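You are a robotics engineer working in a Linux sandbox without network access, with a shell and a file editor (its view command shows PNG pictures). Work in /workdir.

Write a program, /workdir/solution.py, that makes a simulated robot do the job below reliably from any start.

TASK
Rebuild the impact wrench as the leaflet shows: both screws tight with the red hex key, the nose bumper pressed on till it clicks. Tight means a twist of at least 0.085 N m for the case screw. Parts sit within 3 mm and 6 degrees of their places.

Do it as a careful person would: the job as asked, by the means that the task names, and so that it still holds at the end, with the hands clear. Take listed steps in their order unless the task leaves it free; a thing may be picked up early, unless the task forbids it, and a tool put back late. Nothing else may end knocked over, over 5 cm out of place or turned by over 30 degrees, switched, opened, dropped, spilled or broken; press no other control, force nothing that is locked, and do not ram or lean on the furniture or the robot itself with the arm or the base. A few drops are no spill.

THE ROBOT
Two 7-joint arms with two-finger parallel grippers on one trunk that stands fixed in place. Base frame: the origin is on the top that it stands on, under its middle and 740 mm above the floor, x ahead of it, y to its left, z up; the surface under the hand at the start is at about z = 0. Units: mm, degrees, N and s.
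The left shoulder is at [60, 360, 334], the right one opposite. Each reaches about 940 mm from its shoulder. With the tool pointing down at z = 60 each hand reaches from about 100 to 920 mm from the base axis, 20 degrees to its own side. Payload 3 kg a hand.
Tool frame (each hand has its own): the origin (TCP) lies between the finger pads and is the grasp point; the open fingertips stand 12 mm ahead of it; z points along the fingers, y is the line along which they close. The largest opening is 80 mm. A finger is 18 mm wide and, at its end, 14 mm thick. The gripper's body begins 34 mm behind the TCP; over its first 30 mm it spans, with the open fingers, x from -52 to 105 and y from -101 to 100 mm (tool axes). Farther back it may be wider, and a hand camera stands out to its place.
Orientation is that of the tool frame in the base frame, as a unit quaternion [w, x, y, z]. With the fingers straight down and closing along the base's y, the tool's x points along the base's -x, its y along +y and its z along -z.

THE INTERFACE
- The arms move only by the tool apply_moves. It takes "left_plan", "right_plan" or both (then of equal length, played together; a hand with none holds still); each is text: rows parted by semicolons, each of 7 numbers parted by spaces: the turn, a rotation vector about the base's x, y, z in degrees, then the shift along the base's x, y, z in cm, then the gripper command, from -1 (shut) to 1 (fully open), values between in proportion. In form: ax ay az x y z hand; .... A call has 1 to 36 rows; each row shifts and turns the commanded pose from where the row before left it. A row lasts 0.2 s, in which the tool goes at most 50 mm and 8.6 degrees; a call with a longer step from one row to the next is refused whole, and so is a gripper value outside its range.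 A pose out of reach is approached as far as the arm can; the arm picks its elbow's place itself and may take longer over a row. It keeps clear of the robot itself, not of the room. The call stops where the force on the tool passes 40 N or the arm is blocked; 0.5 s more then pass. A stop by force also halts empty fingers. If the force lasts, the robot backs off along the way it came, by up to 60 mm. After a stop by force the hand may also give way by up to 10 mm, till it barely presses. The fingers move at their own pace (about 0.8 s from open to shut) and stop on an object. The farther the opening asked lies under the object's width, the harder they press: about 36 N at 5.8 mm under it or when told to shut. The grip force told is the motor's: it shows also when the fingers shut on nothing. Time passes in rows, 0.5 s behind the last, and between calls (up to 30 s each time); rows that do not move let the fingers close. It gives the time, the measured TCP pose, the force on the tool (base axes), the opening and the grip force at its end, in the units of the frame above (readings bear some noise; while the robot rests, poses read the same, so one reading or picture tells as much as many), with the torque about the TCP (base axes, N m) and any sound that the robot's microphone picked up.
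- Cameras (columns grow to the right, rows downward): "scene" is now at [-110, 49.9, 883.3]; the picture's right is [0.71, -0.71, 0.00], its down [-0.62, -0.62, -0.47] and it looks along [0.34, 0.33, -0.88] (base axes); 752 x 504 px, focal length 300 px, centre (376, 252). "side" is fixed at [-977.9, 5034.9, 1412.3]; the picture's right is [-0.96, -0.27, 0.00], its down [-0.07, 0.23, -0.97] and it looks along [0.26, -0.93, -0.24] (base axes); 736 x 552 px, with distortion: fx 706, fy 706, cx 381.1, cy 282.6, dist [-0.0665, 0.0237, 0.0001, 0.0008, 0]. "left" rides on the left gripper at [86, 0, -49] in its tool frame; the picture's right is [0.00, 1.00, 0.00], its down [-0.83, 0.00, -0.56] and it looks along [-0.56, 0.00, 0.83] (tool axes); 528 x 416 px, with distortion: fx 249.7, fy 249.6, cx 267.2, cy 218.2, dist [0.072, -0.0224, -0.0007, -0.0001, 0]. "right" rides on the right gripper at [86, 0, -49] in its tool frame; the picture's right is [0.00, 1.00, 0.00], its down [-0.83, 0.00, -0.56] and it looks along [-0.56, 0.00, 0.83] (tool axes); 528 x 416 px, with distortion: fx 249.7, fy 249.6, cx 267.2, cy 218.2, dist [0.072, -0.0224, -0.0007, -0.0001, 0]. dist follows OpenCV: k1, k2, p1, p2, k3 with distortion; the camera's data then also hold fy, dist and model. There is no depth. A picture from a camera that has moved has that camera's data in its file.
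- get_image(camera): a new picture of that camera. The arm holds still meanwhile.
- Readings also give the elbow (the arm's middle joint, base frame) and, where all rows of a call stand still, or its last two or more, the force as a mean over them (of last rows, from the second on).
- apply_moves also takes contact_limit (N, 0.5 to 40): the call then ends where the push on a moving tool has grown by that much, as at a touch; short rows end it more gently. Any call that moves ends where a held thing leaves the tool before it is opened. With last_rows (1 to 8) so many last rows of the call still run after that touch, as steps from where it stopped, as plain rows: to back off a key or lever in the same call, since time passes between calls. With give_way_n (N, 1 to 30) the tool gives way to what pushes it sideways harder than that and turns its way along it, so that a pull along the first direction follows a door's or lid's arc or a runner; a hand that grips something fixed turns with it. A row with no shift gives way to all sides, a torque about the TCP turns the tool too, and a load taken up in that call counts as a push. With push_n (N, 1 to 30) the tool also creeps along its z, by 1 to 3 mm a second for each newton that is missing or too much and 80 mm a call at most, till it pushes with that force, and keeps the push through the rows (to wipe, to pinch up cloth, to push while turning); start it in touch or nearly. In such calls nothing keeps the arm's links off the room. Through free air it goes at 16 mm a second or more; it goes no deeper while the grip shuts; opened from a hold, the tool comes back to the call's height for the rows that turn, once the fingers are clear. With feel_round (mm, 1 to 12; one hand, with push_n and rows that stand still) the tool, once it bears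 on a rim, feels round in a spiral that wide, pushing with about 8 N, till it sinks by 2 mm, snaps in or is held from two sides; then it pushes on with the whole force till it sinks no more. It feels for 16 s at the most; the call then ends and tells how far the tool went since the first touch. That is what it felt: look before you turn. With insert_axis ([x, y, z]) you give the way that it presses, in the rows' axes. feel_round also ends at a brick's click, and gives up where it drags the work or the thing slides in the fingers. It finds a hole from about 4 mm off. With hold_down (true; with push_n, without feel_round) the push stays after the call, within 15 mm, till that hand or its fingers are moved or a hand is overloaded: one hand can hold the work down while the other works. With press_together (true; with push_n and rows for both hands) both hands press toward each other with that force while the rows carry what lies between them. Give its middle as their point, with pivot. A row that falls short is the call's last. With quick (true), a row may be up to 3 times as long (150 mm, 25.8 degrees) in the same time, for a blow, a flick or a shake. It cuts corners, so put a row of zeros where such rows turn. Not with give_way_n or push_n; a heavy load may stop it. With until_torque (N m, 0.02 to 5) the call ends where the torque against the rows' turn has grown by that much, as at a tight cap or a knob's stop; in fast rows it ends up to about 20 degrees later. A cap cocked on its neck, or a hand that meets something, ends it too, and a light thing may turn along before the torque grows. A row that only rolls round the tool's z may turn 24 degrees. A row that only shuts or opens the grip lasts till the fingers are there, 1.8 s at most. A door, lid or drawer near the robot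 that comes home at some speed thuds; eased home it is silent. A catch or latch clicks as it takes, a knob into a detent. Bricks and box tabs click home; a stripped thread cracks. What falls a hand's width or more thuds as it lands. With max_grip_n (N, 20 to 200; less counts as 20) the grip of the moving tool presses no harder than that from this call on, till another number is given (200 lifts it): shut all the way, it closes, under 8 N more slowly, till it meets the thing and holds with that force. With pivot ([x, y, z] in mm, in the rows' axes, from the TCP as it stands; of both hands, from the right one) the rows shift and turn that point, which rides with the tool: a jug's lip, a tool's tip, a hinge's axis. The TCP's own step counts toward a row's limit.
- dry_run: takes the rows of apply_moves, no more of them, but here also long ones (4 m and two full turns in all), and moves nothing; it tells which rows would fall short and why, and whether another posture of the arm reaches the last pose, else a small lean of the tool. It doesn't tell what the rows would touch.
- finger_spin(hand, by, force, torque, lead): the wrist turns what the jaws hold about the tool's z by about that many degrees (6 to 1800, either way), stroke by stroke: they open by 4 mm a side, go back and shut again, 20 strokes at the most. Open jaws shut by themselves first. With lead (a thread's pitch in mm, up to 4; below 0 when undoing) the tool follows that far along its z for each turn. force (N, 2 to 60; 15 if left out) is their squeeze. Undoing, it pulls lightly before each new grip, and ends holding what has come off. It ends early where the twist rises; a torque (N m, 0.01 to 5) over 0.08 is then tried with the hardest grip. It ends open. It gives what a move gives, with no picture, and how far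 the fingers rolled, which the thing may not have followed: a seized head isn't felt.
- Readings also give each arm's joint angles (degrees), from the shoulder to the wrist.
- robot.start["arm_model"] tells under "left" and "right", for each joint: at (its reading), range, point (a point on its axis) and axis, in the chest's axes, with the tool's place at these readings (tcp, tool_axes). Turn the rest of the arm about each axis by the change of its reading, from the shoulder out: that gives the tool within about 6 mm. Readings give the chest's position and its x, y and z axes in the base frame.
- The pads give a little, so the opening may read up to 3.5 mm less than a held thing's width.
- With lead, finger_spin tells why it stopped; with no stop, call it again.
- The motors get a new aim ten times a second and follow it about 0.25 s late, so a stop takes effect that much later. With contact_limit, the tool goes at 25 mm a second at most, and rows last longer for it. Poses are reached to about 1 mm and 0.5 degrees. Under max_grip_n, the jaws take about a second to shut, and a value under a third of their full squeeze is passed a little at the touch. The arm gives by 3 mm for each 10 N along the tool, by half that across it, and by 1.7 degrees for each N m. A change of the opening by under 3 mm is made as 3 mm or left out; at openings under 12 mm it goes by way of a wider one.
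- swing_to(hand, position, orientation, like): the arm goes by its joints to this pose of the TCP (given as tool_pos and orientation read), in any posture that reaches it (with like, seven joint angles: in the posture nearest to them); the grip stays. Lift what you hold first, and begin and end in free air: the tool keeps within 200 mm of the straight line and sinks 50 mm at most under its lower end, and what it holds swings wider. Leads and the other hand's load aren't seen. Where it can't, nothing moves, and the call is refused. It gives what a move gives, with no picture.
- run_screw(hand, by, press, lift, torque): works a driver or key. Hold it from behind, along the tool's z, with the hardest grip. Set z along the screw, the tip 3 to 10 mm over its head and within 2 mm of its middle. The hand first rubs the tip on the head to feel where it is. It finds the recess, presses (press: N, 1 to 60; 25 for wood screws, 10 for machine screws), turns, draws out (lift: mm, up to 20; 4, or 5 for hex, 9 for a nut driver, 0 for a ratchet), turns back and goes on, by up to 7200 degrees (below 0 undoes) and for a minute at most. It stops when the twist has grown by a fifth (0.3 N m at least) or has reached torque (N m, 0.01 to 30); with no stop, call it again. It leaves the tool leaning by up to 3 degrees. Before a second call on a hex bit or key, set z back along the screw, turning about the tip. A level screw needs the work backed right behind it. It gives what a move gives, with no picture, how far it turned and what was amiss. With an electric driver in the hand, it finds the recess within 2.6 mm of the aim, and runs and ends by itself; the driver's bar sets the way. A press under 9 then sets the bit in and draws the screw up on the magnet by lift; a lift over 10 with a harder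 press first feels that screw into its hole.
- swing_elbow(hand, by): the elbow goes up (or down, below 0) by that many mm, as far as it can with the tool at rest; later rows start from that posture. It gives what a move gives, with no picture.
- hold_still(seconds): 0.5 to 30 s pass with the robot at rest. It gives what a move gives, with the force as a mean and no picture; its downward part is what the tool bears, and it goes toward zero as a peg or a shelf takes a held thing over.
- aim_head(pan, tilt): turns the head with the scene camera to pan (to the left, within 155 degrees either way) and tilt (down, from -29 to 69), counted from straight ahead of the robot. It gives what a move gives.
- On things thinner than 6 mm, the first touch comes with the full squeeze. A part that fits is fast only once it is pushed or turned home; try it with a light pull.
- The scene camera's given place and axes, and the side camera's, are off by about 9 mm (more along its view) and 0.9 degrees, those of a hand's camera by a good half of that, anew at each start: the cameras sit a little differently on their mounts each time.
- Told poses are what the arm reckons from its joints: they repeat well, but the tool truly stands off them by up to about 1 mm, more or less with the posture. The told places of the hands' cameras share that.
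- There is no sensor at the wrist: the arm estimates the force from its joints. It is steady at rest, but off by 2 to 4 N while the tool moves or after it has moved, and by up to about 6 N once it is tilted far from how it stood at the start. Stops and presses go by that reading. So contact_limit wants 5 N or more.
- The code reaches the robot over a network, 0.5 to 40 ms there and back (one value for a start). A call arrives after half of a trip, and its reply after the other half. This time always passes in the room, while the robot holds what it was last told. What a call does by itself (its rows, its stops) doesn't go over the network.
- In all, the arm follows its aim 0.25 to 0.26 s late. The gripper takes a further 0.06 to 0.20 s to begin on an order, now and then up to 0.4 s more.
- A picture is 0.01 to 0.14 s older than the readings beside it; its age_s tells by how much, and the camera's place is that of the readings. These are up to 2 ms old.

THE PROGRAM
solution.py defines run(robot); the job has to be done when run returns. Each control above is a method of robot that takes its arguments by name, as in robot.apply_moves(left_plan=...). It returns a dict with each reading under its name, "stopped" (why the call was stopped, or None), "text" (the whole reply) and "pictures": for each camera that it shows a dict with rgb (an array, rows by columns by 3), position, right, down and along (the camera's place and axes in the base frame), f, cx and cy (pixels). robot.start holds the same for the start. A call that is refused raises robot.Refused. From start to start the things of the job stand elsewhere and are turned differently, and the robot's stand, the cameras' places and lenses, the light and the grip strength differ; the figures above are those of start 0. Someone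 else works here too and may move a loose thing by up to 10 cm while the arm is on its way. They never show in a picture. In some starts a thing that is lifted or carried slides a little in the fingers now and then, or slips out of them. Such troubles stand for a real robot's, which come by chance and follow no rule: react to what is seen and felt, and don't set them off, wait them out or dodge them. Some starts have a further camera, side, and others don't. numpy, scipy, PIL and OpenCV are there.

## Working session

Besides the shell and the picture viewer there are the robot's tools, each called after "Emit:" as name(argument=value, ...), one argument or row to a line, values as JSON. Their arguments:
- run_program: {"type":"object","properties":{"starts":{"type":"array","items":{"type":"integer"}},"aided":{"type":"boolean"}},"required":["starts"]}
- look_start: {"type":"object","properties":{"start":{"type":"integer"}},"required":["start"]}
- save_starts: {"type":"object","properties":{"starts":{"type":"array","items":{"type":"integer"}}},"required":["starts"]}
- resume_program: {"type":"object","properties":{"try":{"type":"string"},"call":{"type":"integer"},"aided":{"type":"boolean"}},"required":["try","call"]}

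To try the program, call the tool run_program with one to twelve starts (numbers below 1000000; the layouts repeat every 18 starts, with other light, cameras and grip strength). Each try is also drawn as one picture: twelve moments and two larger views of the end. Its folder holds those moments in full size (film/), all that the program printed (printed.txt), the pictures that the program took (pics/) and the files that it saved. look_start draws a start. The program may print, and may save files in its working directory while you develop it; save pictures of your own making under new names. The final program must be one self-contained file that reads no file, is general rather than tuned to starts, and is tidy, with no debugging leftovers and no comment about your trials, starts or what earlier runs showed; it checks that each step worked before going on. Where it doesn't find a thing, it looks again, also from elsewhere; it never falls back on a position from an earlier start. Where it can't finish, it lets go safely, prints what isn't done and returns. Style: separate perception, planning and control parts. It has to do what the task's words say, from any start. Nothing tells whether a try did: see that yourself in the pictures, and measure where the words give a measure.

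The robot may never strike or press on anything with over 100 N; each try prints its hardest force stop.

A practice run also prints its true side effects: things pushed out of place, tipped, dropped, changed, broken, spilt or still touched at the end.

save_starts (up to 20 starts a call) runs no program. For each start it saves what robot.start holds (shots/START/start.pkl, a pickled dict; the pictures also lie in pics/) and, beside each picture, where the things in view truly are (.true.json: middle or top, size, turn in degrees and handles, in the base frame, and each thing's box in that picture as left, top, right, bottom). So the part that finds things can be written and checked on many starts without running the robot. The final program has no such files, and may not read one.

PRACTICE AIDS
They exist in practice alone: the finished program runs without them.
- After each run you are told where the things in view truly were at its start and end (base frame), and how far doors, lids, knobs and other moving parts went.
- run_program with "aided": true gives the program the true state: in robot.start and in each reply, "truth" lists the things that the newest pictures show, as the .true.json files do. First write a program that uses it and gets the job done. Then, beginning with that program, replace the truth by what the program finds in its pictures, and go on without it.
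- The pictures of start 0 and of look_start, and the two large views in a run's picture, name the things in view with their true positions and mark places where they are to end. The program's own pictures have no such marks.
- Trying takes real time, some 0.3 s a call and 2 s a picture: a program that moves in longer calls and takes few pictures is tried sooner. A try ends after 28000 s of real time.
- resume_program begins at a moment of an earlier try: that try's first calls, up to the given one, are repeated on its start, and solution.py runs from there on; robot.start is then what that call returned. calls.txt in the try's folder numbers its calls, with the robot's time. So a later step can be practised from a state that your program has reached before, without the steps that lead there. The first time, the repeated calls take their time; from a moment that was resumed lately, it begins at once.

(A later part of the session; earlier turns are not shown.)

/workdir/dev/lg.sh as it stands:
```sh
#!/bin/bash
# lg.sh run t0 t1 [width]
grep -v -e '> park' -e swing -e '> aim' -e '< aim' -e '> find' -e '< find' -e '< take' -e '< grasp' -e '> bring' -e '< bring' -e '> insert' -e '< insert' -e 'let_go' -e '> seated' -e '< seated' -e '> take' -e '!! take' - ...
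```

```bash
cd /workdir && sed -n '/^class ArmPlanner/,/    def grips/p' src/d_plan.py; sed -n '/    def idle_body/,$p' src/d_plan.py
```

```text
class ArmPlanner:
    """Chooses postures and ways for one arm that keep clear of the room and of the robot."""

    MAST = np.array(along((3, 0, 105), (-135, 0, 830), 26, 28) + along((-60, 0, 100), (60, 0, 100), 26, 5)
                    + [(0, 0, 35, 50)])
    PEDESTALS = Room([(60, y, 0, 0, 0, 91, 141) for y in (360, -360)])
    PARKS = [np.array([turn, -20, -80 - turn, 105, 0, 80, -60.0]) for turn in (40, 10, 70)]

    def __init__(self, kinematics):
        self.kinematics = kinematics
        self.random = np.random.default_rng(0)
        self.barred = []    # postures that the robot has refused to take

    def spheres(self, joints, load=()):
        """Centres, radii and links of the spheres that cover the arm and its load."""
        links = self.kinematics.links(joints)
        centres, radii, owners = [], [], []
        for index, spheres in LINK_SPHERES.items():
            spheres = np.array(spheres + (list(load) if index == 6 else []), float)
            if index < 6:
                spheres[:, 1] *= self.kinematics.signs[0]
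            turn, place = links[index]
            centres.append(np.einsum("nij,kj->nki", turn, spheres[:, :3]) + place[:, None])
            radii.append(spheres[:, 3])
            owners.append(np.full(len(spheres), index))
        return np.concatenate(centres, 1), np.concatenate(radii), np.concatenate(owners)

    def body(self, joints, with_hand=True):
        """The arm as spheres, for the other arm to avoid."""
        centres, radii, owners = self.spheres(joints)
        return np.c_[centres[0], radii][with_hand | (owners < 6)]

    def clearance(self, joints, room, other, load=(), with_hand=True):
        """The smallest gap round the arm in each posture. The robot guards itself, so its gaps count for more."""
        centres, radii, owners = self.spheres(joints, load)
        moving = (owners > 0) & (with_hand | (owners < 6))
        to_room = np.minimum(room.distance(centres[:, moving], 110), centres[:, moving, 2]) - radii[moving]
        outer, inner = owners >= 5, owners == 0
        own = length(centres[:, outer, None] - centres[:, None, inner]) - radii[outer, None] - radii[inner]
        fixed = np.r_[self.MAST, other + (0, 0, 0, 7)]
        others = length(centres[:, owners > 0, None] - fixed[:, :3]) - radii[owners > 0, None] - fixed[:, 3]
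        pedestals = self.PEDESTALS.distance(centres[:, moving], 110) - radii[moving]
        to_robot = np.minimum.reduce([own.min((1, 2)), others.min((1, 2)), pedestals.min(1)])
        return np.minimum(to_room.min(1), to_robot + 12)

    def awkwardness(self, joints):
        """Zero for an arm that lies in one upright plane with its joints far from their ends."""
        joints = np.atleast_2d(joints)
        swivel = np.abs(joints[:, 2]) + np.abs(joints[:, 4])
        stretched = np.maximum(0, 60 - joints[:, 3])
        return 0.15 * swivel + 1.5 * np.maximum(0, 12 - self.kinematics.margin(joints)) + 0.6 * stretched

    def posture_for(self, tools, room, other, now):
        """The cost and the posture from which the arm best slides through these poses in turn, or None."""
        options = self.kinematics.postures(tools[0])
        for joints in self.barred:
            options = options[np.abs(options - joints)[:, :6].max(1) > 12]
        if not len(options):
            return None
        costs = self.awkwardness(options) + 0.05 * np.abs(options - now).max(1)
        order = np.argsort(costs)[:70]
        gaps = self.clearance(options[order], room, other, with_hand=False)
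        order = order[np.argsort(costs[order] + np.maximum(0, 40 - gaps))][:np.count_nonzero(gaps > 12)]
        best = None
        for index in order[np.unique(np.geomspace(1, len(order), 5).astype(int)) - 1] if len(order) else []:
            if best and costs[index] > best[0] - 3:
                break
            way = [options[index]]
            for tool in tools[1:]:
                way.append(self.kinematics.follow(way[-1], tool))
                if way[-1] is None:
                    break
            else:
                gap = self.clearance(np.array(way), room, other, with_hand=False).min()
                strain = self.awkwardness(np.array(way))
                cost = costs[index] + strain.max() - strain[0] + max(0, 40 - gap) + 3 * max(0, 22 - gap)
                if gap > 12 and (best is None or cost < best[0]):
                    best = (cost, way[0])
        return best

    def way(self, start, end, rooms, other, load=()):
        """Postures to go through, joint by joint in straight lines, from one posture to another, or None."""
        ends = [self.clearance(np.array([start, end]), room, other, load) for room in rooms]

        def clear(steps):
            """Whether each posture keeps its distance. Near the ends that may be as small as it is there."""
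            good = np.ones(len(steps), bool)
            for room, gaps in zip(rooms, ends):
                needed = [gap - 3 + 0.4 * np.abs(steps - posture).max(1) for posture, gap in zip((start, end), gaps)]
                good &= self.clearance(steps, room, other, load) >= np.minimum(25, np.minimum(*needed))
            return good

        def free(*stops):
            steps = steps_through(stops, 2)
            return clear(steps[::6]).all() and clear(steps).all()

        if free(start, end):
            return [end]
        lifted = [[self.kinematics.follow(posture, raised(self.kinematics.tool(posture), by)) for by in (50, 110, 180)]
                  for posture in (start, end)]
        for first, second in zip(*lifted):
            for stops in ([first], [second], [first, second]):
                if all(stop is not None for stop in stops) and free(start, *stops, end):
                    return stops + [end]
        folded = [np.array([posture[0] + share * posture[2], -15, 0, 115, 0, 60, posture[6]])
                  for share in (1, 0) for posture in (start, (start + end) / 2, end)]
        for stops in ([folded[1]], [folded[0]], [folded[2]], folded[0:3:2], [folded[4]], folded[3::2]):
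            if self.kinematics.margin(np.array(stops)).min() > 5 and free(start, *stops, end):
                return stops + [end]
        stops, way = self.explored(start, end, clear), [start]
        while stops:
            last = max(index for index, stop in enumerate(stops) if index == 0 or free(way[-1], stop))
            way, stops = way + [stops[last]], stops[last + 1:]
        return way[1:] or None

    def explored(self, start, end, clear):
        """Grow branches from both postures toward random ones. The stops after the start once two meet, or None."""
        low, high = self.kinematics.range.T + np.array([[8], [-8]])
        trees = [[start]], [[end]]
        for attempt in range(400):
            aim = np.clip(self.random.normal(start + self.random.uniform() * (end - start), 8 + attempt / 6), low, high)
            for tree in trees if attempt % 2 else trees[::-1]:
                branch = min(tree, key=lambda branch: length(branch[-1] - aim))
                steps = steps_through([branch[-1], aim], 2)
                count = np.argmin(np.r_[clear(steps), False])
                if count < min(8, len(steps)):
                    break
                aim = steps[-1 if count == len(steps) else count - 3]
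                tree.append(branch + [aim])
            if length(trees[0][-1][-1] - trees[1][-1][-1]) < 0.01:
                return trees[0][-1][1:] + trees[1][-1][-2::-1]
        return None


OTHER = {"left": "right", "right": "left"}
LEANS = (8, 14, 20, 27, 35, -8, -16, -24, -34, -45)


def grip_pose(thing, turn, lean, slide):
    """A pose of the tool in which it holds a thing.

    The fingers lean away from the camera by lean, and the thing lies slide off their middle, away from the camera.
    On a low thing, leaning fingers bear only near their lowest corner, so it lies no farther from that than will do.
    """
    cos, sin, _ = heading(lean)
    floor = max(thing.kind.floor, 0.7 - thing.pose[2, 3])
    band = min(thing.kind.height - floor, 18)
    rise = FINGERTIP * cos + 9 * abs(sin)
    back = (rise - band / 2) * sin / cos + slide
    if lean:
        farthest = max(4.5, (band - 5) * cos / abs(sin)) + FINGERTIP * abs(sin) - 9 * cos
        back = np.sign(lean) * min(np.sign(lean) * back, farthest)
    point = (thing.kind.hold, 0, floor + rise) - back * heading(turn)
    return thing.pose @ pointing_down(point, turn) @ pose(turn=(0, -lean, 0))


def settled(thing, tool):
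    """The pose of the tool in a thing's frame once the shut fingers have centred it, and lined it up if it is long."""
    grip = inverse(thing.pose) @ tool
    if thing.kind.turns:
        grip = standing((0, 0, 0), -wrapped(yaw_of(grip), 180)) @ grip
    return grip @ pose((0, inverse(grip)[1, 3], 0))


def backed_off(tool, by):
    return tool @ pose((0, 0, -by))


def load_of(kind, grip):
    """Small spheres, in the tool frame, round the lower rims of a held thing."""
    corners = [solid.corners() for solid in kind.shape.solids]
    rims = [each[:len(each) // 2:1 + len(each) // 18] for each in corners]
    return [(*point, 3) for point in moved(inverse(grip), np.concatenate(rims))]


@dataclass
class Reach:
    """How an arm gets to a pose: it swings to joints, where the tool is at hover, while the other arm is parked."""
    side: str
    tool: np.ndarray
    hover: np.ndarray
    joints: np.ndarray
    park: np.ndarray
    cost: float
    partner: "Reach" = None     # how the other arm then comes to meet it


class Planner:
    """Chooses the hand, the grip and the posture for taking and for placing things."""

    def __init__(self, hands, bench):
        self.hands, self.bench = hands, bench

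    def hand_cost(self, tools, gap, room, least):
        """A cost for how near the hand comes to anything, or None if it comes nearer than least."""
        points = np.array([moved(tool, hand_points(gap)) for tool in tools])
        near = room.distance(points).min()
        if near < least or points[..., 2].min() < 0.5 or ArmPlanner.PEDESTALS.distance(points).min() < 11:
            return None
        return 2.5 * max(0, 20 - near) + 80 * max(0, 0.3 - near)

    def way(self, hand, joints):
        """The postures through which an arm gets to a posture, if possible high above all loose things."""
        other = self.hands[OTHER[hand.side]]
        load = load_of(hand.load.kind, hand.load.grip) if hand.load else ()
        room, body = self.bench.room(), other.planner.body(other.joints)
        way = (hand.planner.way(hand.joints, joints, [Bench.COVER, room], body, load)
               or hand.planner.way(hand.joints, joints, [room], body, load))
        if way is None:
            raise Trouble(f"the {hand.side} arm has no free way")
        return way

    def level_way(self, hand, way):
        """Poses of the tool along a way, turned so that the held thing stays upright, or None if that won't do."""
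        grip = hand.load.grip
        places = [hand.kinematics.tool(joints) @ inverse(grip) for joints in steps_through([hand.joints, *way], 15)]
        tilts = [tilt_of(place) for place in places]
        if max(tilts) > 75 or max(tilts[0], tilts[-1]) > 15:
            return None
        yaws = [np.degrees(np.arctan2(place[1, 0] - place[0, 1], place[0, 0] + place[1, 1])) for place in places]
        tools = [standing(place[:3, 3], yaw) @ grip for place, yaw in zip(places[1:], yaws[1:])]
        return None if self.hand_cost(tools, hand.gap, self.bench.room(), 8) is None else tools

    def reach(self, side, tool, hovers, room, after=()):
        """The best way for one arm to a pose, and on to those after it, from the first hover that serves, or None."""
        hand, idle = self.hands[side], self.hands[OTHER[side]]
        parks = sorted(ArmPlanner.PARKS, key=lambda park: np.abs(park - idle.joints).max())
        near_idle = length(tool[:2, 3] - idle.kinematics.shoulder[:2]) < 300
        best = None
        for lower, hover in enumerate(hovers):
            for other, park in enumerate(parks if near_idle else parks[:1]):
                extra = 8 * lower + 4 * bool(other) + 10 * (np.abs(park - idle.joints).max() > 40)
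                if best and best.cost < extra + 5:
                    continue
                found = hand.planner.posture_for([hover, tool, *after], room, idle.planner.body(park), hand.joints)
                if found and (best is None or found[0] + extra < best.cost):
                    best = Reach(side, tool, hover, found[1], park, found[0] + extra)
            if best:
                break
        return best

    @staticmethod
    def cheapest(options, solve, failed=(), best=None):
        """Solve (cost, side, tool) options, cheap ones first, passing over those like the ones that failed."""
        for cost, side, tool in sorted(options, key=lambda option: option[0]):
            if best and best.cost < cost + 8:
                break
            if any(side == bad.side and apart(tool, bad.tool) < 8 and length(turn_between(tool, bad.tool)) < 9
                   for bad in failed):
                continue
            found = solve(side, tool)
            if found:
                found.cost += cost
                best = found if best is None or found.cost < best.cost else best
        return best

    def grips(self, thing, room, lean):
    def idle_body(self, reach):
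        return self.hands[OTHER[reach.side]].planner.body(reach.park)

    def bias(self, side, tool):
        """A small cost for poses that are not at a handy distance from the shoulder."""
        distance = length(tool[:2, 3] - self.hands[side].kinematics.shoulder[:2])
        return 0.1 * max(0, 330 - distance, distance - 650)

    def can_place(self, hand, seat):
        return self.placing(hand.side, hand.load.thing, hand.load.grip, seat, first=True) is not None

    def placing(self, side, thing, grip, seat, failed=(), first=False):
        """How to bring a held thing to its seat, or None."""
        if side == seat.cramped or seat.straight and (tilt_of(grip) < 174 or grip[2, 3] > thing.kind.height):
            return None
        room = self.bench.room(thing)
        yaws = np.arange(0, 360, seat.period) if seat.period else np.arange(0, 360, 30) - yaw_of(grip)
        options = []
        for yaw in yaws:
            tool = seat.pose @ standing((0, 0, 0), yaw) @ grip
            cost = self.hand_cost([tool], thing.kind.release, room, 0.3 if first else -2)
            if cost is not None:
                options.append((cost, side, tool))

        def solve(_, tool):
            return self.reach(side, tool, [raised(tool, by) for by in seat.hovers], room)

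        if first:
            for cost, _, tool in sorted(options, key=lambda option: option[0]):
                found = solve(side, tool)
                if found:
                    found.cost += cost
                    return found
            return None
        return self.cheapest(options, solve, failed)


# The parts in the leaflet's order, each with its seat.
ASSEMBLY = [
    *((GEAR, Seat(standing(PIN_RADIUS * heading(bearing)), 12, 12)) for bearing in PIN_BEARINGS),
    (SPINDLE, Seat(standing((0, 0, 0)), 12, 12)),
    (SEAT, Seat(standing((0, 0, 16.7)), 51, 51)),
    (SPRING, Seat(standing((0, 0, 20)), 48, 48)),
    (HAMMER, Seat(standing((0, 0, 41), 90), 27, 27, 180)),
    (ANVIL, Seat(standing((0, 0, 20)), 8, 8, 180, base=HAMMER.shape)),
    (WASHER, Seat(standing((0, 0, 11)), 39, 39, base=ANVIL.shape, drop=3.5)),
    (CASE, Seat(standing((0, 0, 0), 90), 110, 110, 180, over=ANVIL.shape)),
    *((SCREW, Seat(standing((x, 0, 5.5)), 54, 105, base=CASE.shape, drop=6.5, ends=PLATE_HOLES))
      for x in (HOLE_RADIUS, -HOLE_RADIUS)),
]
SCREW_HEADS = [Seat(standing((x, 0, 71)), 1, 39, base=CASE.shape, straight=True) for x in (HOLE_RADIUS, -HOLE_RADIUS)]
KEY_HOME = Seat(standing(KEY_HOLE), KEY.sunk, 75, 360, base=RACK)
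SPARE_HOLES = [replace(KEY_HOME, pose=standing(hole, yaw)) for hole in SCREW_HOLES for yaw in range(0, 360, 30)]
ANVIL_PLACE = standing((0, 0, 61), 90)
NOSE = Seat(standing((0, 0, 79)), 12, 31, base=CASE.shape)
```

Emit:
run_program(
  starts=[135,136,138,140,141,142,143,144,145,146,147,155],
)

```text
start 135: the program ran to its end; ended at 2562 s after 1109 calls; force stops 0; side effects: none; picture: runs/055_start135/film.png
truly, at the start (base frame, mm): planet gear middle [403.0, 47.0, 5.0], turned -4.0 degrees; planet gear middle [372.0, 221.0, 5.0], turned -35.0 degrees; planet gear middle [491.0, 53.0, 5.0], turned 37.0 degrees; ring gear spindle middle [149.0, -251.0, 34.0], turned -38.0 degrees; spring seat middle [166.0, 53.0, 6.0], turned 146.0 degrees; hammer spring middle [83.0, 73.0, 11.0], turned -110.0 degrees; striking hammer middle [262.0, 212.0, 13.0], turned -115.0 degrees; square drive anvil middle [158.0, 281.0, 25.0], turned 173.0 degrees; thrust washer middle [290.0, -225.0, 14.0], turned -90.0 degrees; hammer case middle [166.0, -116.0, 46.0], turned -122.0 degrees; case screw middle [225.0, -285.0, 40.0], turned -90.0 degrees; case screw middle [225.0, -335.0, 40.0], turned -90.0 degrees; nose bumper middle [412.0, -257.0, 6.0], turned 42.0 degrees; leaflet middle [663.0, -81.0, 133.0], turned -95.0 degrees; red hex key middle [225.0, -410.0, 62.0], turned 0.0 degrees
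truly, at the end (base frame, mm): ring gear spindle middle [285.0, -100.0, 104.0], turned -147.0 degrees; spring seat middle [284.0, -100.0, 92.0], turned -110.0 degrees; hammer spring middle [283.0, -101.0, 100.0], turned -110.0 degrees; striking hammer middle [285.0, -100.0, 125.0], turned -94.0 degrees; square drive anvil middle [115.0, 272.0, 10.0], turned -52.0 degrees; thrust washer middle [290.0, -225.0, 14.0], turned -90.0 degrees; hammer case middle [291.0, 90.0, 46.0], turned -165.0 degrees; case screw middle [225.0, -285.0, 40.0], turned -90.0 degrees; case screw middle [225.0, -335.0, 40.0], turned -90.0 degrees; nose bumper middle [412.0, -257.0, 6.0], turned 42.0 degrees; cross plate middle [235.0, 1044.0, 29.0], turned -90.0 degrees; cross plate middle [235.0, 1088.0, 29.0], turned -90.0 degrees; cross plate middle [235.0, 1132.0, 29.0], turned -90.0 degrees; cross plate middle [235.0, 1176.0, 29.0], turned -90.0 degrees
t355 #247 Gone the square drive anvil does not stay where it is meant to be
t362 #253 Trouble there is no room for the hand round the fallen square drive anvil
t417 #284 Trouble there is no room for the hand round the fallen square drive anvil
t533 #318 Trouble there is no room for the hand round the fallen square drive anvil
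t784 #418 Trouble the square drive anvil is not to be seen
t886 #458 Gone the fallen square drive anvil does not stay where it is meant to be
t935 #486 Trouble there is no room for the hand round the fallen square drive anvil
t1012 #516 Trouble there is no room for the hand round the fallen square drive anvil
t1121 #550 Trouble there is no room for the hand round the fallen square drive anvil
t1289 #615 Gone the square drive anvil does not stay where it is meant to be
t1570 #721 Trouble there is no room for the hand round the fallen square drive anvil
t1847 #841 Gone the fallen square drive anvil does not stay where it is meant to be
t2089 #939 Trouble there is no room for the hand round the fallen square drive anvil
t2370 #1034 Trouble the square drive anvil is not to be seen
t2479 #1075 Trouble there is no room for the hand round the fallen square drive anvil
t2529 #1105 Trouble there is no room for the hand round the fallen square drive anvil
t2529 #1105 Trouble there is no room for the hand round the fallen square drive anvil
Stopped because there is no room for the hand round the fallen square drive anvil. Not done: fit a square drive anvil; fit a thrust washer; fit a hammer case; fit a case screw; fit a case screw; tighten a case screw; tighten a case screw; put the key back; press the nose bumper on; check the anvil.

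start 136: the program ran to its end; ended at 1771 s after 827 calls; force stops 0; side effects: none; picture: runs/055_start136/film.png
truly, at the start (base frame, mm): planet gear middle [143.0, 2.0, 5.0], turned -152.0 degrees; planet gear middle [345.0, -228.0, 5.0], turned 105.0 degrees; planet gear middle [192.0, -134.0, 5.0], turned -89.0 degrees; ring gear spindle middle [113.0, 147.0, 34.0], turned 54.0 degrees; spring seat middle [214.0, -33.0, 6.0], turned -40.0 degrees; hammer spring middle [306.0, 66.0, 11.0], turned -152.0 degrees; striking hammer middle [435.0, -234.0, 13.0], turned -138.0 degrees; square drive anvil middle [302.0, 139.0, 25.0], turned 22.0 degrees; thrust washer middle [290.0, -225.0, 14.0], turned -90.0 degrees; hammer case middle [401.0, 25.0, 46.0], turned -169.0 degrees; nose bumper middle [444.0, -373.0, 6.0], turned 79.0 degrees; leaflet middle [648.0, -82.0, 133.0], turned -81.0 degrees; red hex key middle [225.0, -410.0, 62.0], turned 0.0 degrees
truly, at the end (base frame, mm): planet gear middle [278.0, -88.0, 75.0], turned 75.0 degrees; ring gear spindle middle [284.0, -99.0, 104.0], turned -36.0 degrees; spring seat middle [284.0, -99.0, 92.0], turned -151.0 degrees; hammer spring middle [284.0, -99.0, 100.0], turned 74.0 degrees; striking hammer middle [284.0, -99.0, 125.0], turned -91.0 degrees; square drive anvil middle [285.0, -99.0, 155.0], turned 88.0 degrees; thrust washer middle [284.0, -99.0, 140.0], turned -47.0 degrees; hammer case middle [285.0, -100.0, 116.0], turned -91.0 degrees; case screw middle [285.0, -59.0, 100.0], turned -69.0 degrees; case screw middle [285.0, -141.0, 100.0], turned 135.0 degrees; nose bumper middle [285.0, -100.0, 154.0], turned 167.0 degrees; red hex key middle [225.0, -412.0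, 62.0], turned 2.0 degrees; cross plate middle [235.0, 1044.0, 29.0], turned -90.0 degrees; cross plate middle [235.0, 1088.0, 29.0], turned -90.0 degrees; leaflet middle [648.0, -82.0, 133.0], turned -81.0 degrees
t223 #159 Gone the spring seat does not stay where it is meant to be

start 138: the program ran to its end; ended at 1205 s after 671 calls; force stops 0; side effects: none; picture: runs/055_start138/film.png
truly, at the start (base frame, mm): planet gear middle [371.0, -75.0, 5.0], turned 157.0 degrees; planet gear middle [350.0, -134.0, 5.0], turned 44.0 degrees; planet gear middle [375.0, 148.0, 5.0], turned 106.0 degrees; ring gear spindle middle [198.0, -78.0, 34.0], turned 4.0 degrees; spring seat middle [293.0, 128.0, 6.0], turned -9.0 degrees; hammer spring middle [219.0, 326.0, 11.0], turned 53.0 degrees; striking hammer middle [380.0, 234.0, 13.0], turned -13.0 degrees; square drive anvil middle [214.0, 97.0, 25.0], turned -147.0 degrees; thrust washer middle [290.0, -125.0, 14.0], turned -90.0 degrees; hammer case middle [468.0, -111.0, 46.0], turned -143.0 degrees; case screw middle [225.0, -185.0, 40.0], turned -90.0 degrees; case screw middle [225.0, -235.0, 40.0], turned -90.0 degrees; nose bumper middle [96.0, 60.0, 6.0], turned 1.0 degrees; leaflet middle [657.0, -7.0, 133.0], turned -95.0 degrees; red hex key middle [225.0, -310.0, 62.0], turned 0.0 degrees
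truly, at the end (base frame, mm): planet gear middle [298.0, 0.0, 75.0], turned -144.0 degrees; planet gear middle [278.0, -12.0, 75.0], turned 116.0 degrees; planet gear middle [279.0, 12.0, 75.0], turned 91.0 degrees; ring gear spindle middle [284.0, 0.0, 104.0], turned 109.0 degrees; spring seat middle [284.0, 0.0, 92.0], turned -54.0 degrees; hammer spring middle [283.0, 0.0, 100.0], turned 113.0 degrees; striking hammer middle [284.0, 0.0, 125.0], turned -90.0 degrees; square drive anvil middle [284.0, 0.0, 155.0], turned 90.0 degrees; thrust washer middle [285.0, 0.0, 140.0], turned 150.0 degrees; hammer case middle [285.0, 0.0, 116.0], turned 90.0 degrees; case screw middle [285.0, -41.0, 100.0], turned -164.0 degrees; case screw middle [285.0, 41.0, 100.0], turned -105.0 degrees; nose bumper middle [285.0, 0.0, 154.0], turned -29.0 degrees; red hex key middle [226.0, -311.0, 62.0], turned 0.0 degrees; leaflet middle [657.0, -7.0, 133.0], turned -95.0 degrees
t156 #98 Gone the planet gear does not stay where it is meant to be
t186 #128 Gone the planet gear does not stay where it is meant to be

start 140: the program ran to its end; ended at 1051 s after 612 calls; force stops 0; side effects: none; picture: runs/055_start140/film.png
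truly, at the start (base frame, mm): planet gear middle [352.0, -137.0, 5.0], turned 46.0 degrees; planet gear middle [403.0, 374.0, 5.0], turned 177.0 degrees; planet gear middle [460.0, 177.0, 5.0], turned -77.0 degrees; ring gear spindle middle [396.0, -48.0, 34.0], turned -23.0 degrees; spring seat middle [205.0, 315.0, 6.0], turned -49.0 degrees; hammer spring middle [475.0, 262.0, 11.0], turned -60.0 degrees; striking hammer middle [247.0, 229.0, 13.0], turned -87.0 degrees; square drive anvil middle [337.0, 175.0, 25.0], turned -20.0 degrees; thrust washer middle [290.0, -75.0, 14.0], turned -90.0 degrees; hammer case middle [153.0, -23.0, 46.0], turned 111.0 degrees; case screw middle [225.0, -135.0, 40.0], turned -90.0 degrees; case screw middle [225.0, -185.0, 40.0], turned -90.0 degrees; nose bumper middle [179.0, 93.0, 6.0], turned -162.0 degrees; leaflet middle [634.0, 129.0, 133.0], turned -96.0 degrees; red hex key middle [225.0, -260.0, 62.0], turned 0.0 degrees
truly, at the end (base frame, mm): planet gear middle [299.0, 50.0, 75.0], turned -179.0 degrees; planet gear middle [278.0, 39.0, 75.0], turned 58.0 degrees; planet gear middle [278.0, 62.0, 75.0], turned -152.0 degrees; ring gear spindle middle [286.0, 51.0, 104.0], turned -83.0 degrees; spring seat middle [286.0, 51.0, 92.0], turned -147.0 degrees; hammer spring middle [286.0, 52.0, 100.0], turned 18.0 degrees; striking hammer middle [287.0, 51.0, 125.0], turned -91.0 degrees; square drive anvil middle [286.0, 50.0, 155.0], turned -93.0 degrees; thrust washer middle [286.0, 50.0, 140.0], turned 152.0 degrees; hammer case middle [285.0, 50.0, 116.0], turned 89.0 degrees; case screw middle [285.0, 9.0, 100.0], turned 118.0 degrees; case screw middle [285.0, 91.0, 100.0], turned -114.0 degrees;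 nose bumper middle [285.0, 50.0, 154.0], turned 158.0 degrees; red hex key middle [225.0, -260.0, 62.0], turned 0.0 degrees; leaflet middle [634.0, 129.0, 133.0], turned -96.0 degrees
t1004 #569 Gone the nose bumper does not stay where it is meant to be

start 141: the program ran to its end; ended at 4501 s after 1895 calls; force stops 4, the hardest at 52 N; side effects: none; picture: runs/055_start141/film.png
truly, at the start (base frame, mm): planet gear middle [164.0, 170.0, 5.0], turned 9.0 degrees; planet gear middle [527.0, -54.0, 5.0], turned 62.0 degrees; planet gear middle [286.0, 189.0, 5.0], turned -177.0 degrees; ring gear spindle middle [193.0, -236.0, 35.0], turned -10.0 degrees; spring seat middle [513.0, 134.0, 6.0], turned 171.0 degrees; hammer spring middle [195.0, 57.0, 11.0], turned -115.0 degrees; striking hammer middle [366.0, 66.0, 13.0], turned -76.0 degrees; square drive anvil middle [447.0, 50.0, 25.0], turned -9.0 degrees; thrust washer middle [290.0, -225.0, 14.0], turned -90.0 degrees; hammer case middle [155.0, -111.0, 46.0], turned 70.0 degrees; case screw middle [225.0, -285.0, 40.0], turned -90.0 degrees; case screw middle [225.0, -335.0, 40.0], turned -90.0 degrees; nose bumper middle [352.0, -245.0, 6.0], turned -119.0 degrees; red hex key middle [225.0, -410.0, 62.0], turned 0.0 degrees; leaflet middle [660.0, -169.0, 133.0], turned -90.0 degrees
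truly, at the end (base frame, mm): planet gear middle [279.0, -111.0, 75.0], turned -50.0 degrees; planet gear middle [298.0, -100.0, 75.0], turned 72.0 degrees; planet gear middle [278.0, -89.0, 75.0], turned -150.0 degrees; ring gear spindle middle [288.0, -100.0, 104.0], turned 98.0 degrees; spring seat middle [288.0, -101.0, 92.0], turned -7.0 degrees; hammer spring middle [287.0, -101.0, 100.0], turned -7.0 degrees; striking hammer middle [288.0, -100.0, 125.0], turned -88.0 degrees; square drive anvil middle [288.0, -100.0, 155.0], turned 79.0 degrees; thrust washer middle [288.0, -100.0, 140.0], turned 23.0 degrees; hammer case middle [288.0, -100.0, 116.0], turned 93.0 degrees; case screw middle [285.0, -59.0, 100.0], turned -32.0 degrees; case screw middle [344.0, -422.0, 4.0], turned -130.0 degrees; nose bumper middle [352.0, -245.0, 6.0], turned -119.0 degrees
t1070 #590 Trouble could not bring the red hex key to its place
t1157 #664 Trouble could not bring the red hex key to its place
t1318 #768 Gone the red hex key does not stay where it is meant to be
t1691 #898 Gone the fallen red hex key does not stay where it is meant to be
t2111 #1060 Trouble there is no room for the hand round the fallen red hex key
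t2292 #1113 Gone the fallen red hex key does not stay where it is meant to be
t2659 #1244 Gone the fallen red hex key does not stay where it is meant to be
t3146 #1413 Trouble the red hex key is not to be seen
t3303 #1466 Gone the fallen red hex key does not stay where it is meant to be
t3704 #1606 Gone the fallen red hex key does not stay where it is meant to be
t4089 #1744 Gone the fallen red hex key does not stay where it is meant to be
cut

start 142: the program ran to its end; ended at 1424 s after 766 calls; force stops 0; side effects: none; picture: runs/055_start142/film.png
truly, at the start (base frame, mm): planet gear middle [122.0, 195.0, 5.0], turned 149.0 degrees; ring gear spindle middle [435.0, 144.0, 34.0], turned -14.0 degrees; spring seat middle [84.0, -43.0, 6.0], turned -25.0 degrees; hammer spring middle [186.0, 63.0, 11.0], turned 169.0 degrees; striking hammer middle [336.0, 31.0, 13.0], turned -59.0 degrees; square drive anvil middle [338.0, 168.0, 25.0], turned -29.0 degrees; thrust washer middle [290.0, -225.0, 14.0], turned -90.0 degrees; hammer case middle [455.0, -287.0, 46.0], turned 129.0 degrees; nose bumper middle [156.0, -172.0, 6.0], turned -156.0 degrees; red hex key middle [225.0, -410.0, 62.0], turned 0.0 degrees; leaflet middle [679.0, -120.0, 133.0], turned -89.0 degrees
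truly, at the end (base frame, mm): ring gear spindle middle [284.0, -101.0, 104.0], turned -13.0 degrees; spring seat middle [284.0, -101.0, 92.0], turned -24.0 degrees; hammer spring middle [285.0, -101.0, 100.0], turned 140.0 degrees; striking hammer middle [284.0, -101.0, 125.0], turned -90.0 degrees; square drive anvil middle [285.0, -101.0, 155.0], turned -90.0 degrees; thrust washer middle [285.0, -101.0, 140.0], turned -120.0 degrees; hammer case middle [285.0, -101.0, 116.0], turned 90.0 degrees; case screw middle [285.0, -141.0, 100.0], turned 111.0 degrees; case screw middle [285.0, -59.0, 100.0], turned -67.0 degrees; nose bumper middle [285.0, -101.0, 154.0], turned -141.0 degrees; red hex key middle [223.0, -410.0, 62.0], turned -1.0 degrees

start 143: the program ran to its end; ended at 1998 s after 939 calls; force stops 0; side effects: none; picture: runs/055_start143/film.png
truly, at the start (base frame, mm): planet gear middle [368.0, 61.0, 5.0], turned 155.0 degrees; planet gear middle [246.0, -4.0, 5.0], turned 156.0 degrees; planet gear middle [460.0, 85.0, 5.0], turned -154.0 degrees; ring gear spindle middle [368.0, 135.0, 34.0], turned 37.0 degrees; spring seat middle [126.0, 76.0, 6.0], turned -178.0 degrees; hammer spring middle [258.0, 74.0, 11.0], turned 169.0 degrees; striking hammer middle [368.0, 244.0, 13.0], turned 147.0 degrees; square drive anvil middle [233.0, 226.0, 25.0], turned 43.0 degrees; thrust washer middle [290.0, -225.0, 14.0], turned -90.0 degrees; hammer case middle [414.0, -254.0, 46.0], turned 60.0 degrees; case screw middle [225.0, -285.0, 40.0], turned -90.0 degrees; case screw middle [225.0, -335.0, 40.0], turned -90.0 degrees; nose bumper middle [76.0, -153.0, 6.0], turned -68.0 degrees; leaflet middle [623.0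, -33.0, 133.0], turned -95.0 degrees; red hex key middle [225.0, -410.0, 62.0], turned 0.0 degrees
truly, at the end (base frame, mm): planet gear middle [279.0, -88.0, 75.0], turned 49.0 degrees; planet gear middle [279.0, -112.0, 75.0], turned 86.0 degrees; ring gear spindle middle [284.0, -100.0, 104.0], turned -69.0 degrees; spring seat middle [284.0, -99.0, 92.0], turned 118.0 degrees; hammer spring middle [284.0, -100.0, 100.0], turned 170.0 degrees; striking hammer middle [284.0, -100.0, 125.0], turned 89.0 degrees; square drive anvil middle [285.0, -100.0, 155.0], turned -91.0 degrees; thrust washer middle [285.0, -100.0, 140.0], turned -105.0 degrees; hammer case middle [285.0, -100.0, 116.0], turned 90.0 degrees; case screw middle [285.0, -59.0, 100.0], turned -57.0 degrees; case screw middle [285.0, -141.0, 100.0], turned 98.0 degrees; nose bumper middle [285.0, -100.0, 154.0], turned -83.0 degrees; red hex key middle [224.0, -410.0, 62.0], turned 0.0 degrees; leaflet middle [623.0, -33.0, 133.0], turned -95.0 degrees
t233 #158 Gone the spring seat does not stay where it is meant to be

start 144: the program ran to its end; ended at 4523 s after 1688 calls; force stops 1, the hardest at 45 N; side effects: wrench key is still touched; picture: runs/055_start144/film.png
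truly, at the start (base frame, mm): planet gear middle [369.0, 388.0, 5.0], turned -153.0 degrees; planet gear middle [140.0, 166.0, 5.0], turned -161.0 degrees; ring gear spindle middle [432.0, 508.0, 34.0], turned -16.0 degrees; spring seat middle [292.0, 497.0, 6.0], turned 2.0 degrees; hammer spring middle [356.0, 245.0, 11.0], turned -99.0 degrees; striking hammer middle [270.0, 278.0, 13.0], turned 108.0 degrees; square drive anvil middle [142.0, 467.0, 25.0], turned 94.0 degrees; thrust washer middle [290.0, 25.0, 14.0], turned -90.0 degrees; hammer case middle [382.0, 14.0, 46.0], turned -49.0 degrees; nose bumper middle [327.0, -100.0, 6.0], turned 65.0 degrees; leaflet middle [609.0, 209.0, 133.0], turned -96.0 degrees; red hex key middle [225.0, -160.0, 62.0], turned 0.0 degrees
truly, at the end (base frame, mm): ring gear spindle middle [287.0, 150.0, 104.0], turned -137.0 degrees; striking hammer middle [288.0, 150.0, 125.0], turned 90.0 degrees; square drive anvil middle [287.0, 150.0, 155.0], turned -96.0 degrees; hammer case middle [288.0, 151.0, 116.0], turned -94.0 degrees; case screw middle [285.0, 109.0, 100.0], turned 30.0 degrees; case screw middle [291.0, 192.0, 106.0], turned 159.0 degrees; nose bumper middle [327.0, -100.0, 6.0], turned 65.0 degrees; red hex key middle [289.0, 195.0, 202.0], turned 99.0 degrees; leaflet middle [609.0, 209.0, 133.0], turned -96.0 degrees; pump strainer middle [340.0, -1120.0, 26.0], turned -90.0 degrees
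t162 #79 Gone the planet gear does not stay where it is meant to be
t543 #362 Gone the hammer case does not stay where it is meant to be
t740 #474 Gone the case screw does not stay where it is meant to be
t820 #515 Gone the fallen case screw does not stay where it is meant to be
t883 #552 Gone the fallen case screw does not stay where it is meant to be
t970 #590 Gone the fallen case screw does not stay where it is meant to be
t1055 #630 Gone the fallen case screw does not stay where it is meant to be
t1101 #662 Trouble there is no room for the hand round the fallen case screw
t3609 #1432 Trouble a screw does not come tight
cut

start 145: the program ran to its end; ended at 1157 s after 701 calls; force stops 0; side effects: none; picture: runs/055_start145/film.png
truly, at the start (base frame, mm): planet gear middle [319.0, 37.0, 5.0], turned -115.0 degrees; planet gear middle [466.0, 53.0, 5.0], turned -98.0 degrees; ring gear spindle middle [253.0, 35.0, 34.0], turned 1.0 degrees; spring seat middle [264.0, 209.0, 6.0], turned -27.0 degrees; hammer spring middle [167.0, 55.0, 11.0], turned 23.0 degrees; striking hammer middle [394.0, -225.0, 13.0], turned 168.0 degrees; square drive anvil middle [428.0, 115.0, 25.0], turned -31.0 degrees; thrust washer middle [290.0, -225.0, 14.0], turned -90.0 degrees; hammer case middle [117.0, -171.0, 46.0], turned 116.0 degrees; case screw middle [225.0, -285.0, 40.0], turned -90.0 degrees; nose bumper middle [376.0, -333.0, 6.0], turned -123.0 degrees; red hex key middle [225.0, -410.0, 62.0], turned 0.0 degrees; leaflet middle [669.0, -145.0, 133.0], turned -85.0 degrees
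truly, at the end (base frame, mm): planet gear middle [299.0, -100.0, 75.0], turned -160.0 degrees; planet gear middle [279.0, -88.0, 75.0], turned -143.0 degrees; ring gear spindle middle [285.0, -101.0, 104.0], turned 2.0 degrees; spring seat middle [285.0, -101.0, 92.0], turned -26.0 degrees; hammer spring middle [285.0, -101.0, 100.0], turned 9.0 degrees; striking hammer middle [285.0, -101.0, 125.0], turned -90.0 degrees; square drive anvil middle [285.0, -101.0, 155.0], turned -90.0 degrees; thrust washer middle [285.0, -101.0, 140.0], turned -180.0 degrees; hammer case middle [285.0, -101.0, 116.0], turned 90.0 degrees; case screw middle [285.0, -141.0, 100.0], turned 114.0 degrees; case screw middle [285.0, -59.0, 100.0], turned -67.0 degrees; nose bumper middle [285.0, -101.0, 154.0], turned -48.0 degrees; red hex key middle [224.0, -409.0, 62.0], turned -1.0 degrees

start 146: the program ran to its end; ended at 1908 s after 959 calls; force stops 1, the hardest at 48 N; side effects: none; picture: runs/055_start146/film.png
truly, at the start (base frame, mm): planet gear middle [488.0, 207.0, 5.0], turned 170.0 degrees; planet gear middle [204.0, -68.0, 5.0], turned -76.0 degrees; planet gear middle [524.0, 251.0, 5.0], turned -5.0 degrees; ring gear spindle middle [336.0, 144.0, 34.0], turned -145.0 degrees; spring seat middle [157.0, 127.0, 6.0], turned 157.0 degrees; hammer spring middle [102.0, 217.0, 11.0], turned -16.0 degrees; striking hammer middle [296.0, 279.0, 13.0], turned 177.0 degrees; square drive anvil middle [506.0, 84.0, 25.0], turned 147.0 degrees; thrust washer middle [290.0, -125.0, 14.0], turned -90.0 degrees; hammer case middle [379.0, -139.0, 46.0], turned -172.0 degrees; case screw middle [225.0, -185.0, 40.0], turned -90.0 degrees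; case screw middle [225.0, -235.0, 40.0], turned -90.0 degrees; nose bumper middle [349.0, -284.0, 6.0], turned -13.0 degrees; leaflet middle [648.0, -86.0, 133.0], turned -91.0 degrees; red hex key middle [225.0, -310.0, 62.0], turned 0.0 degrees
truly, at the end (base frame, mm): planet gear middle [278.0, 12.0, 75.0], turned 36.0 degrees; planet gear middle [298.0, 0.0, 75.0], turned -120.0 degrees; planet gear middle [278.0, -12.0, 75.0], turned -125.0 degrees; ring gear spindle middle [284.0, 0.0, 104.0], turned 125.0 degrees; spring seat middle [284.0, 1.0, 92.0], turned -159.0 degrees; hammer spring middle [285.0, 1.0, 100.0], turned -6.0 degrees; striking hammer middle [284.0, 1.0, 125.0], turned 89.0 degrees; square drive anvil middle [284.0, 0.0, 155.0], turned -90.0 degrees; thrust washer middle [283.0, 0.0, 140.0], turned -151.0 degrees; hammer case middle [284.0, 0.0, 116.0], turned -90.0 degrees; case screw middle [285.0, 41.0, 100.0], turned -147.0 degrees; case screw middle [285.0, -41.0, 100.0], turned 92.0 degrees; nose bumper middle [284.0, 0.0, 154.0], turned -73.0 degrees; red hex key middle [226.0, -310.0, 62.0], turned 0.0 degrees; leaflet middle [648.0, -86.0, 133.0], turned -91.0 degrees
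t963 #596 Trouble the red hex key does not go in
t1904 #952 Trouble the anvil is not seen to be turned as the leaflet shows

start 147: the program ran to its end; ended at 1619 s after 753 calls; force stops 0; side effects: none; picture: runs/055_start147/film.png
truly, at the start (base frame, mm): planet gear middle [438.0, 303.0, 5.0], turned 36.0 degrees; planet gear middle [178.0, -97.0, 5.0], turned 59.0 degrees; planet gear middle [249.0, 314.0, 5.0], turned -80.0 degrees; ring gear spindle middle [277.0, 156.0, 34.0], turned -15.0 degrees; spring seat middle [454.0, 249.0, 6.0], turned -81.0 degrees; hammer spring middle [357.0, 87.0, 11.0], turned -61.0 degrees; striking hammer middle [128.0, 69.0, 13.0], turned 69.0 degrees; square drive anvil middle [382.0, 146.0, 25.0], turned -81.0 degrees; thrust washer middle [290.0, -125.0, 14.0], turned -90.0 degrees; hammer case middle [428.0, -174.0, 46.0], turned 30.0 degrees; case screw middle [225.0, -185.0, 40.0], turned -90.0 degrees; case screw middle [225.0, -235.0, 40.0], turned -90.0 degrees; nose bumper middle [380.0, -303.0, 6.0], turned 151.0 degrees; leaflet middle [639.0, 85.0, 133.0], turned -92.0 degrees; red hex key middle [225.0, -310.0, 62.0], turned 0.0 degrees
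truly, at the end (base frame, mm): planet gear middle [278.0, -11.0, 75.0], turned 141.0 degrees; planet gear middle [299.0, 0.0, 75.0], turned 74.0 degrees; planet gear middle [279.0, 12.0, 75.0], turned -110.0 degrees; ring gear spindle middle [285.0, 0.0, 104.0], turned -105.0 degrees; spring seat middle [285.0, 1.0, 92.0], turned 175.0 degrees; hammer spring middle [284.0, 1.0, 100.0], turned -105.0 degrees; striking hammer middle [285.0, 1.0, 125.0], turned -90.0 degrees; square drive anvil middle [285.0, 0.0, 155.0], turned -90.0 degrees; thrust washer middle [285.0, 0.0, 140.0], turned 30.0 degrees; hammer case middle [286.0, 0.0, 116.0], turned 90.0 degrees; case screw middle [285.0, 41.0, 100.0], turned -164.0 degrees; case screw middle [285.0, -41.0, 100.0], turned 84.0 degrees; nose bumper middle [286.0, 0.0, 154.0], turned 137.0 degrees; red hex key middle [225.0, -310.0, 62.0], turned 0.0 degrees; leaflet middle [639.0, 85.0, 133.0], turned -92.0 degrees

start 155: the program ran to its end; ended at 2112 s after 943 calls; force stops 0; side effects: none; picture: runs/055_start155/film.png
truly, at the start (base frame, mm): planet gear middle [374.0, 430.0, 5.0], turned 151.0 degrees; planet gear middle [419.0, 537.0, 5.0], turned -86.0 degrees; ring gear spindle middle [233.0, 499.0, 34.0], turned 161.0 degrees; spring seat middle [540.0, 426.0, 6.0], turned -71.0 degrees; hammer spring middle [442.0, 413.0, 11.0], turned -170.0 degrees; striking hammer middle [236.0, 314.0, 13.0], turned 144.0 degrees; square drive anvil middle [317.0, 337.0, 25.0], turned 120.0 degrees; thrust washer middle [290.0, 75.0, 14.0], turned -90.0 degrees; hammer case middle [373.0, -26.0, 46.0], turned -123.0 degrees; nose bumper middle [137.0, -58.0, 6.0], turned -41.0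 degrees; leaflet middle [599.0, 152.0, 133.0], turned -88.0 degrees
truly, at the end (base frame, mm): ring gear spindle middle [285.0, 200.0, 104.0], turned 72.0 degrees; striking hammer middle [285.0, 201.0, 125.0], turned 91.0 degrees; square drive anvil middle [285.0, 200.0, 155.0], turned -89.0 degrees; hammer case middle [285.0, 200.0, 116.0], turned -91.0 degrees; case screw middle [285.0, 241.0, 100.0], turned 99.0 degrees; case screw middle [285.0, 159.0, 100.0], turned 100.0 degrees; nose bumper middle [285.0, 200.0, 154.0], turned 48.0 degrees; red hex key middle [225.0, -111.0, 62.0], turned 0.0 degrees; leaflet middle [599.0, 152.0, 133.0], turned -88.0 degrees
t277 #171 Gone the spring seat does not stay where it is meant to be
t285 #179 Gone the spring seat does not stay where it is meant to be
```

```bash
cd /workdir; cat dev/kl.sh; bash dev/lg.sh 055_start141 560 900 200 | head -230
```

```text
#!/bin/bash
# kl.sh run t0 t1 : short log
bash /workdir/dev/lg.sh $1 $2 $3 ${4:-150} | grep -v -e WAY -e LEVEL -e ' M ' -e 'dry ' -e 'draw_out'
610 #419 run_s l <284.1 -51.3 245.8 y-85.3 t1.9> F [0.7 -0.3 1 ] gap 15.1  turned: 0 | stopped: the bit has found no recess
611 #420 l <284.2 -50.9 255.7 y-85.3 t1.9> F [0.3 -0.6 0.5] gap 15.1 
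611 > draw_out left seat<285.6 -59.6 141 y89.9 t0>
611 #421 l <284.2 -50.9 255.5 y-85.3 t1.9> F [0.3 -0.6 0.6] gap 15.1 
612 #423 l <283.9 -50.9 280.8 y-85.3 t1.9> F [1.5 -1 0.5] gap 15.1 
613 #426 l <283.7 -50.8 305.8 y-85.3 t1.9> F [0.8 -1 0.5] gap 15.1 
614 #429 l <283.7 -50.7 330.6 y-85.3 t1.9> F [0.5 -0.2 -0.7] gap 15.1 
614 REGRIP m0.56 [0.4 0.4 -0.6 0.6 -1.7 0 ] 
614 WAY 1 [25 2 -24 3 -4 -7 -151.]
614 LEVEL 11 1 dq151
620 #432 l <284.5 -60.1 310.7 y120.3 t1.6> F [1 0 0.3] gap 15.1 
620 WAY 1 [10 0 -10 0 -2 0 2.]
621 grip m0.63 [-0.5 0.2 0.4 -0.3 0.1 0 ] 
621 M hammer case m0.59 [-2.7 0 -0.5 0 0 -3.8] 
623 #436 l <284.8 -59.5 256.1 y116.2 t1.5> F [0.9 -0.8 1 ] gap 15.1 
623 grip m0.56 [-0.5 0.1 0.4 -0.1 0.2 -0.1] 
623 M hammer case m0.56 [-2.7 0.3 -0.5 0 0 -3.9] 
624 #438 l <284.9 -59.5 254.1 y115.8 t1.5> F [0.9 -0.5 1 ] gap 15.1 
686 #439 run_s l <286.4 -54.1 252 y-88.2 t1.9> F [0.3 -0.7 -0.1] gap 15.1  turned: 0 | stopped: the bit has found no recess
687 #440 l <285.8 -54 262.3 y-88.2 t1.8> F [0.8 -1.3 -0.2] gap 15.1 
687 > draw_out left seat<285.6 -59.6 141 y89.9 t0>
688 #441 l <285.8 -54 262 y-88.2 t1.8> F [0.8 -1.3 0 ] gap 15.1 
689 #443 l <285.8 -53.5 287.2 y-88.1 t1.8> F [0.9 -1.1 0.1] gap 15.1 
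690 #446 l <285.4 -53.7 312.5 y-88.2 t1.8> F [1.2 -0.2 -0.1] gap 15.1 
691 #449 l <285.1 -53.6 338.1 y-88.2 t1.8> F [1 -0.7 -0.9] gap 15.1 
691 REGRIP m0.55 [-1.1 0.2 0.7 0.2 0 0.2] 
691 WAY 1 [19 2 -18 3 -3 -7 -119.]
691 LEVEL 8 1 dq119
696 #452 l <286.5 -59.8 311.1 y150.2 t1.6> F [1.6 -0.7 -0.7] gap 15.1 
696 WAY 1 [7 0 -7 0 -2 0 1.]
696 grip m0.62 [0.5 0 -0.3 -0.3 0.7 0.1] 
696 M hammer case m0.59 [-2.3 -0.8 -0.4 0 0 -3.7] 
698 #456 l <285.3 -60.6 255.8 y146.2 t1.2> F [-0.2 -0.6 1.5] gap 15.1 
698 grip m0.54 [1.3 -0.1 -1 -0.3 1.3 -0.2] 
698 M hammer case m0.66 [-2.1 0.2 0.2 0 0 -3.6] 
699 #458 l <285.2 -58.4 253.8 y146.3 t0.3> F [-0.5 -0.8 1.5] gap 15.1 
720 #459 run_s l <280 -53.9 176.9 y-29.7 t2.2> F [-0.3 -0.2 -0.1] gap 15.1  turned: 0 | stopped: no touch within 4 cm
721 #460 l <280.2 -54.2 186.4 y-29.7 t2.1> F [-0.3 -0.3 -0.6] gap 15.1 
721 > draw_out left seat<285.6 -59.6 141 y89.9 t0>
724 #461 l <280.8 -53.7 255.7 y-29.7 t2.1> F [0.9 -1 0.2] gap 15.1 
725 #463 l <280.9 -53.9 280.3 y-29.7 t2.1> F [0.7 0 1 ] gap 15.1 
725 #466 l <280.6 -53.7 305.4 y-29.7 t2.1> F [1.1 0.3 0.1] gap 15.1 
726 #469 l <280.6 -54.1 331 y-29.7 t2.1> F [1 -0.3 0 ] gap 15.1 
726 REGRIP m0.64 [0.9 0 -0.6 -0.4 1.4 -0.2] 
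726 WAY 1 [20 2 -19 2 -6 -6 -146.]
726 LEVEL 10 1 dq146
732 #472 l <285 -59.2 310.9 y-179.9 t0.1> F [0.5 -0.3 2.1] gap 15.1 
732 WAY 1 [7 0 -7 0 -2 0 1.]
733 grip m0.55 [-0.1 0 0.1 0 -0.1 0 ] 
733 M hammer case m0.58 [-1.6 -0.6 -0.1 0 0 -2.8] 
735 #476 l <285.7 -60.4 256.4 y177.4 t0.4> F [0 -1.1 0.8] gap 15.1 
735 grip m0.56 [0.5 -0.1 -0.4 -0.4 0.3 0.4] 
735 M hammer case m0.57 [-1.8 -0.1 0.4 0 0 -2.7] 
735 #478 l <284.8 -60.1 253.9 y177.4 t0.3> F [0 -0.7 1.3] gap 15.1 
789 #479 run_s l <284.5 -58.5 249.6 y129.1 t0.6> F [0.4 -1.1 0.3] gap 15.1  turned: 696
790 #480 l <284.3 -58.2 259.5 y129.1 t0.6> F [0.1 -0.8 -0.2] gap 15.1 
790 > draw_out left seat<285.6 -59.6 141 y89.9 t0>
791 #481 l <284.4 -58.2 259.4 y129.1 t0.6> F [0.1 -0.9 -0.3] gap 15.1 
792 #483 l <284.1 -57.9 284.4 y129.1 t0.6> F [0.1 -1.1 0.6] gap 15.1 
793 #486 l <284.2 -58 309.5 y129.1 t0.6> F [0.3 -0.9 0.5] gap 15.1 
794 #489 l <283.7 -57.6 334.8 y129.1 t0.6> F [-0.2 -0.2 0 ] gap 15.1 
794 REGRIP m0.62 [-0.2 0 0 -0.2 0.2 0.1] 
794 WAY 1 [18 2 -17 2 -4 -4 -6.]
794 LEVEL 2 1 dq18
796 #492 l <285.1 -59.5 311.3 y120.3 t0.2> F [1 -0.3 1.1] gap 15.1 
796 WAY 1 [17 1 -16 0 -4 0 3.]
797 grip m0.64 [0.1 0 -0.2 0 0 -0.1] 
797 M hammer case m0.59 [-2.2 -0.4 -0.4 0 0 -2.9] 
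799 #496 l <285.7 -59.6 255.4 y117.1 t0> F [0.1 -0.4 -0.4] gap 15.1 
799 grip m0.62 [0.3 0 -0.3 -0.1 0.2 -0.2] 
799 M hammer case m0.57 [-2.3 -0.2 -0.4 0 0 -3 ] 
800 #498 l <285.5 -59.6 253.4 y116.7 t0.5> F [0.1 -0.8 -0.3] gap 15.1 
851 #499 run_s l <284.5 -58.8 248.9 y133 t1.2> F [1 -0.4 -0.8] gap 15.1  turned: 354
852 #500 l <285.2 -58.8 259 y132.9 t1> F [1 -0.8 -0.4] gap 15.1 
852 > draw_out left seat<285.6 -59.6 141 y89.9 t0>
853 #501 l <285.1 -58.8 259.1 y132.9 t1> F [1 -0.7 -0.5] gap 15.1 
854 #503 l <285.4 -58.7 284 y132.9 t1> F [1.8 0.6 -0.4] gap 15.1 
855 #506 l <285.2 -58.5 308.8 y132.9 t1> F [1.8 -0.2 -0.9] gap 15.1 
856 #509 l <284.9 -58.2 334.1 y132.8 t1.2> F [1.7 -0.5 -1.2] gap 15.1 
856 REGRIP m0.62 [0.1 -0.1 -0.4 0.2 0.4 0 ] 
856 WAY 1 [19 2 -18 2 -5 -4 -9.]
856 LEVEL 2 1 dq19
858 #512 l <285.5 -58.8 310.1 y119.9 t0.4> F [0.7 0.5 1.1] gap 15.1 
858 WAY 1 [18 1 -17 0 -4 0 3.]
859 grip m0.65 [0.1 0 -0.2 0 0 -0.1] 
859 M hammer case m0.59 [-2.1 -0.6 -0.5 0 0 -3 ] 
861 #516 l <285.6 -60 255.9 y116.9 t0.5> F [0.7 -1.2 0.7] gap 15.1 
861 grip m0.62 [0.2 0 -0.3 0 0.3 -0.2] 
861 M hammer case m0.59 [-2.1 0 -0.4 0 0 -3.1] 
862 #518 l <285.8 -60.1 253.7 y117 t0.8> F [0.4 -1.1 0.8] gap 15.1 
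```

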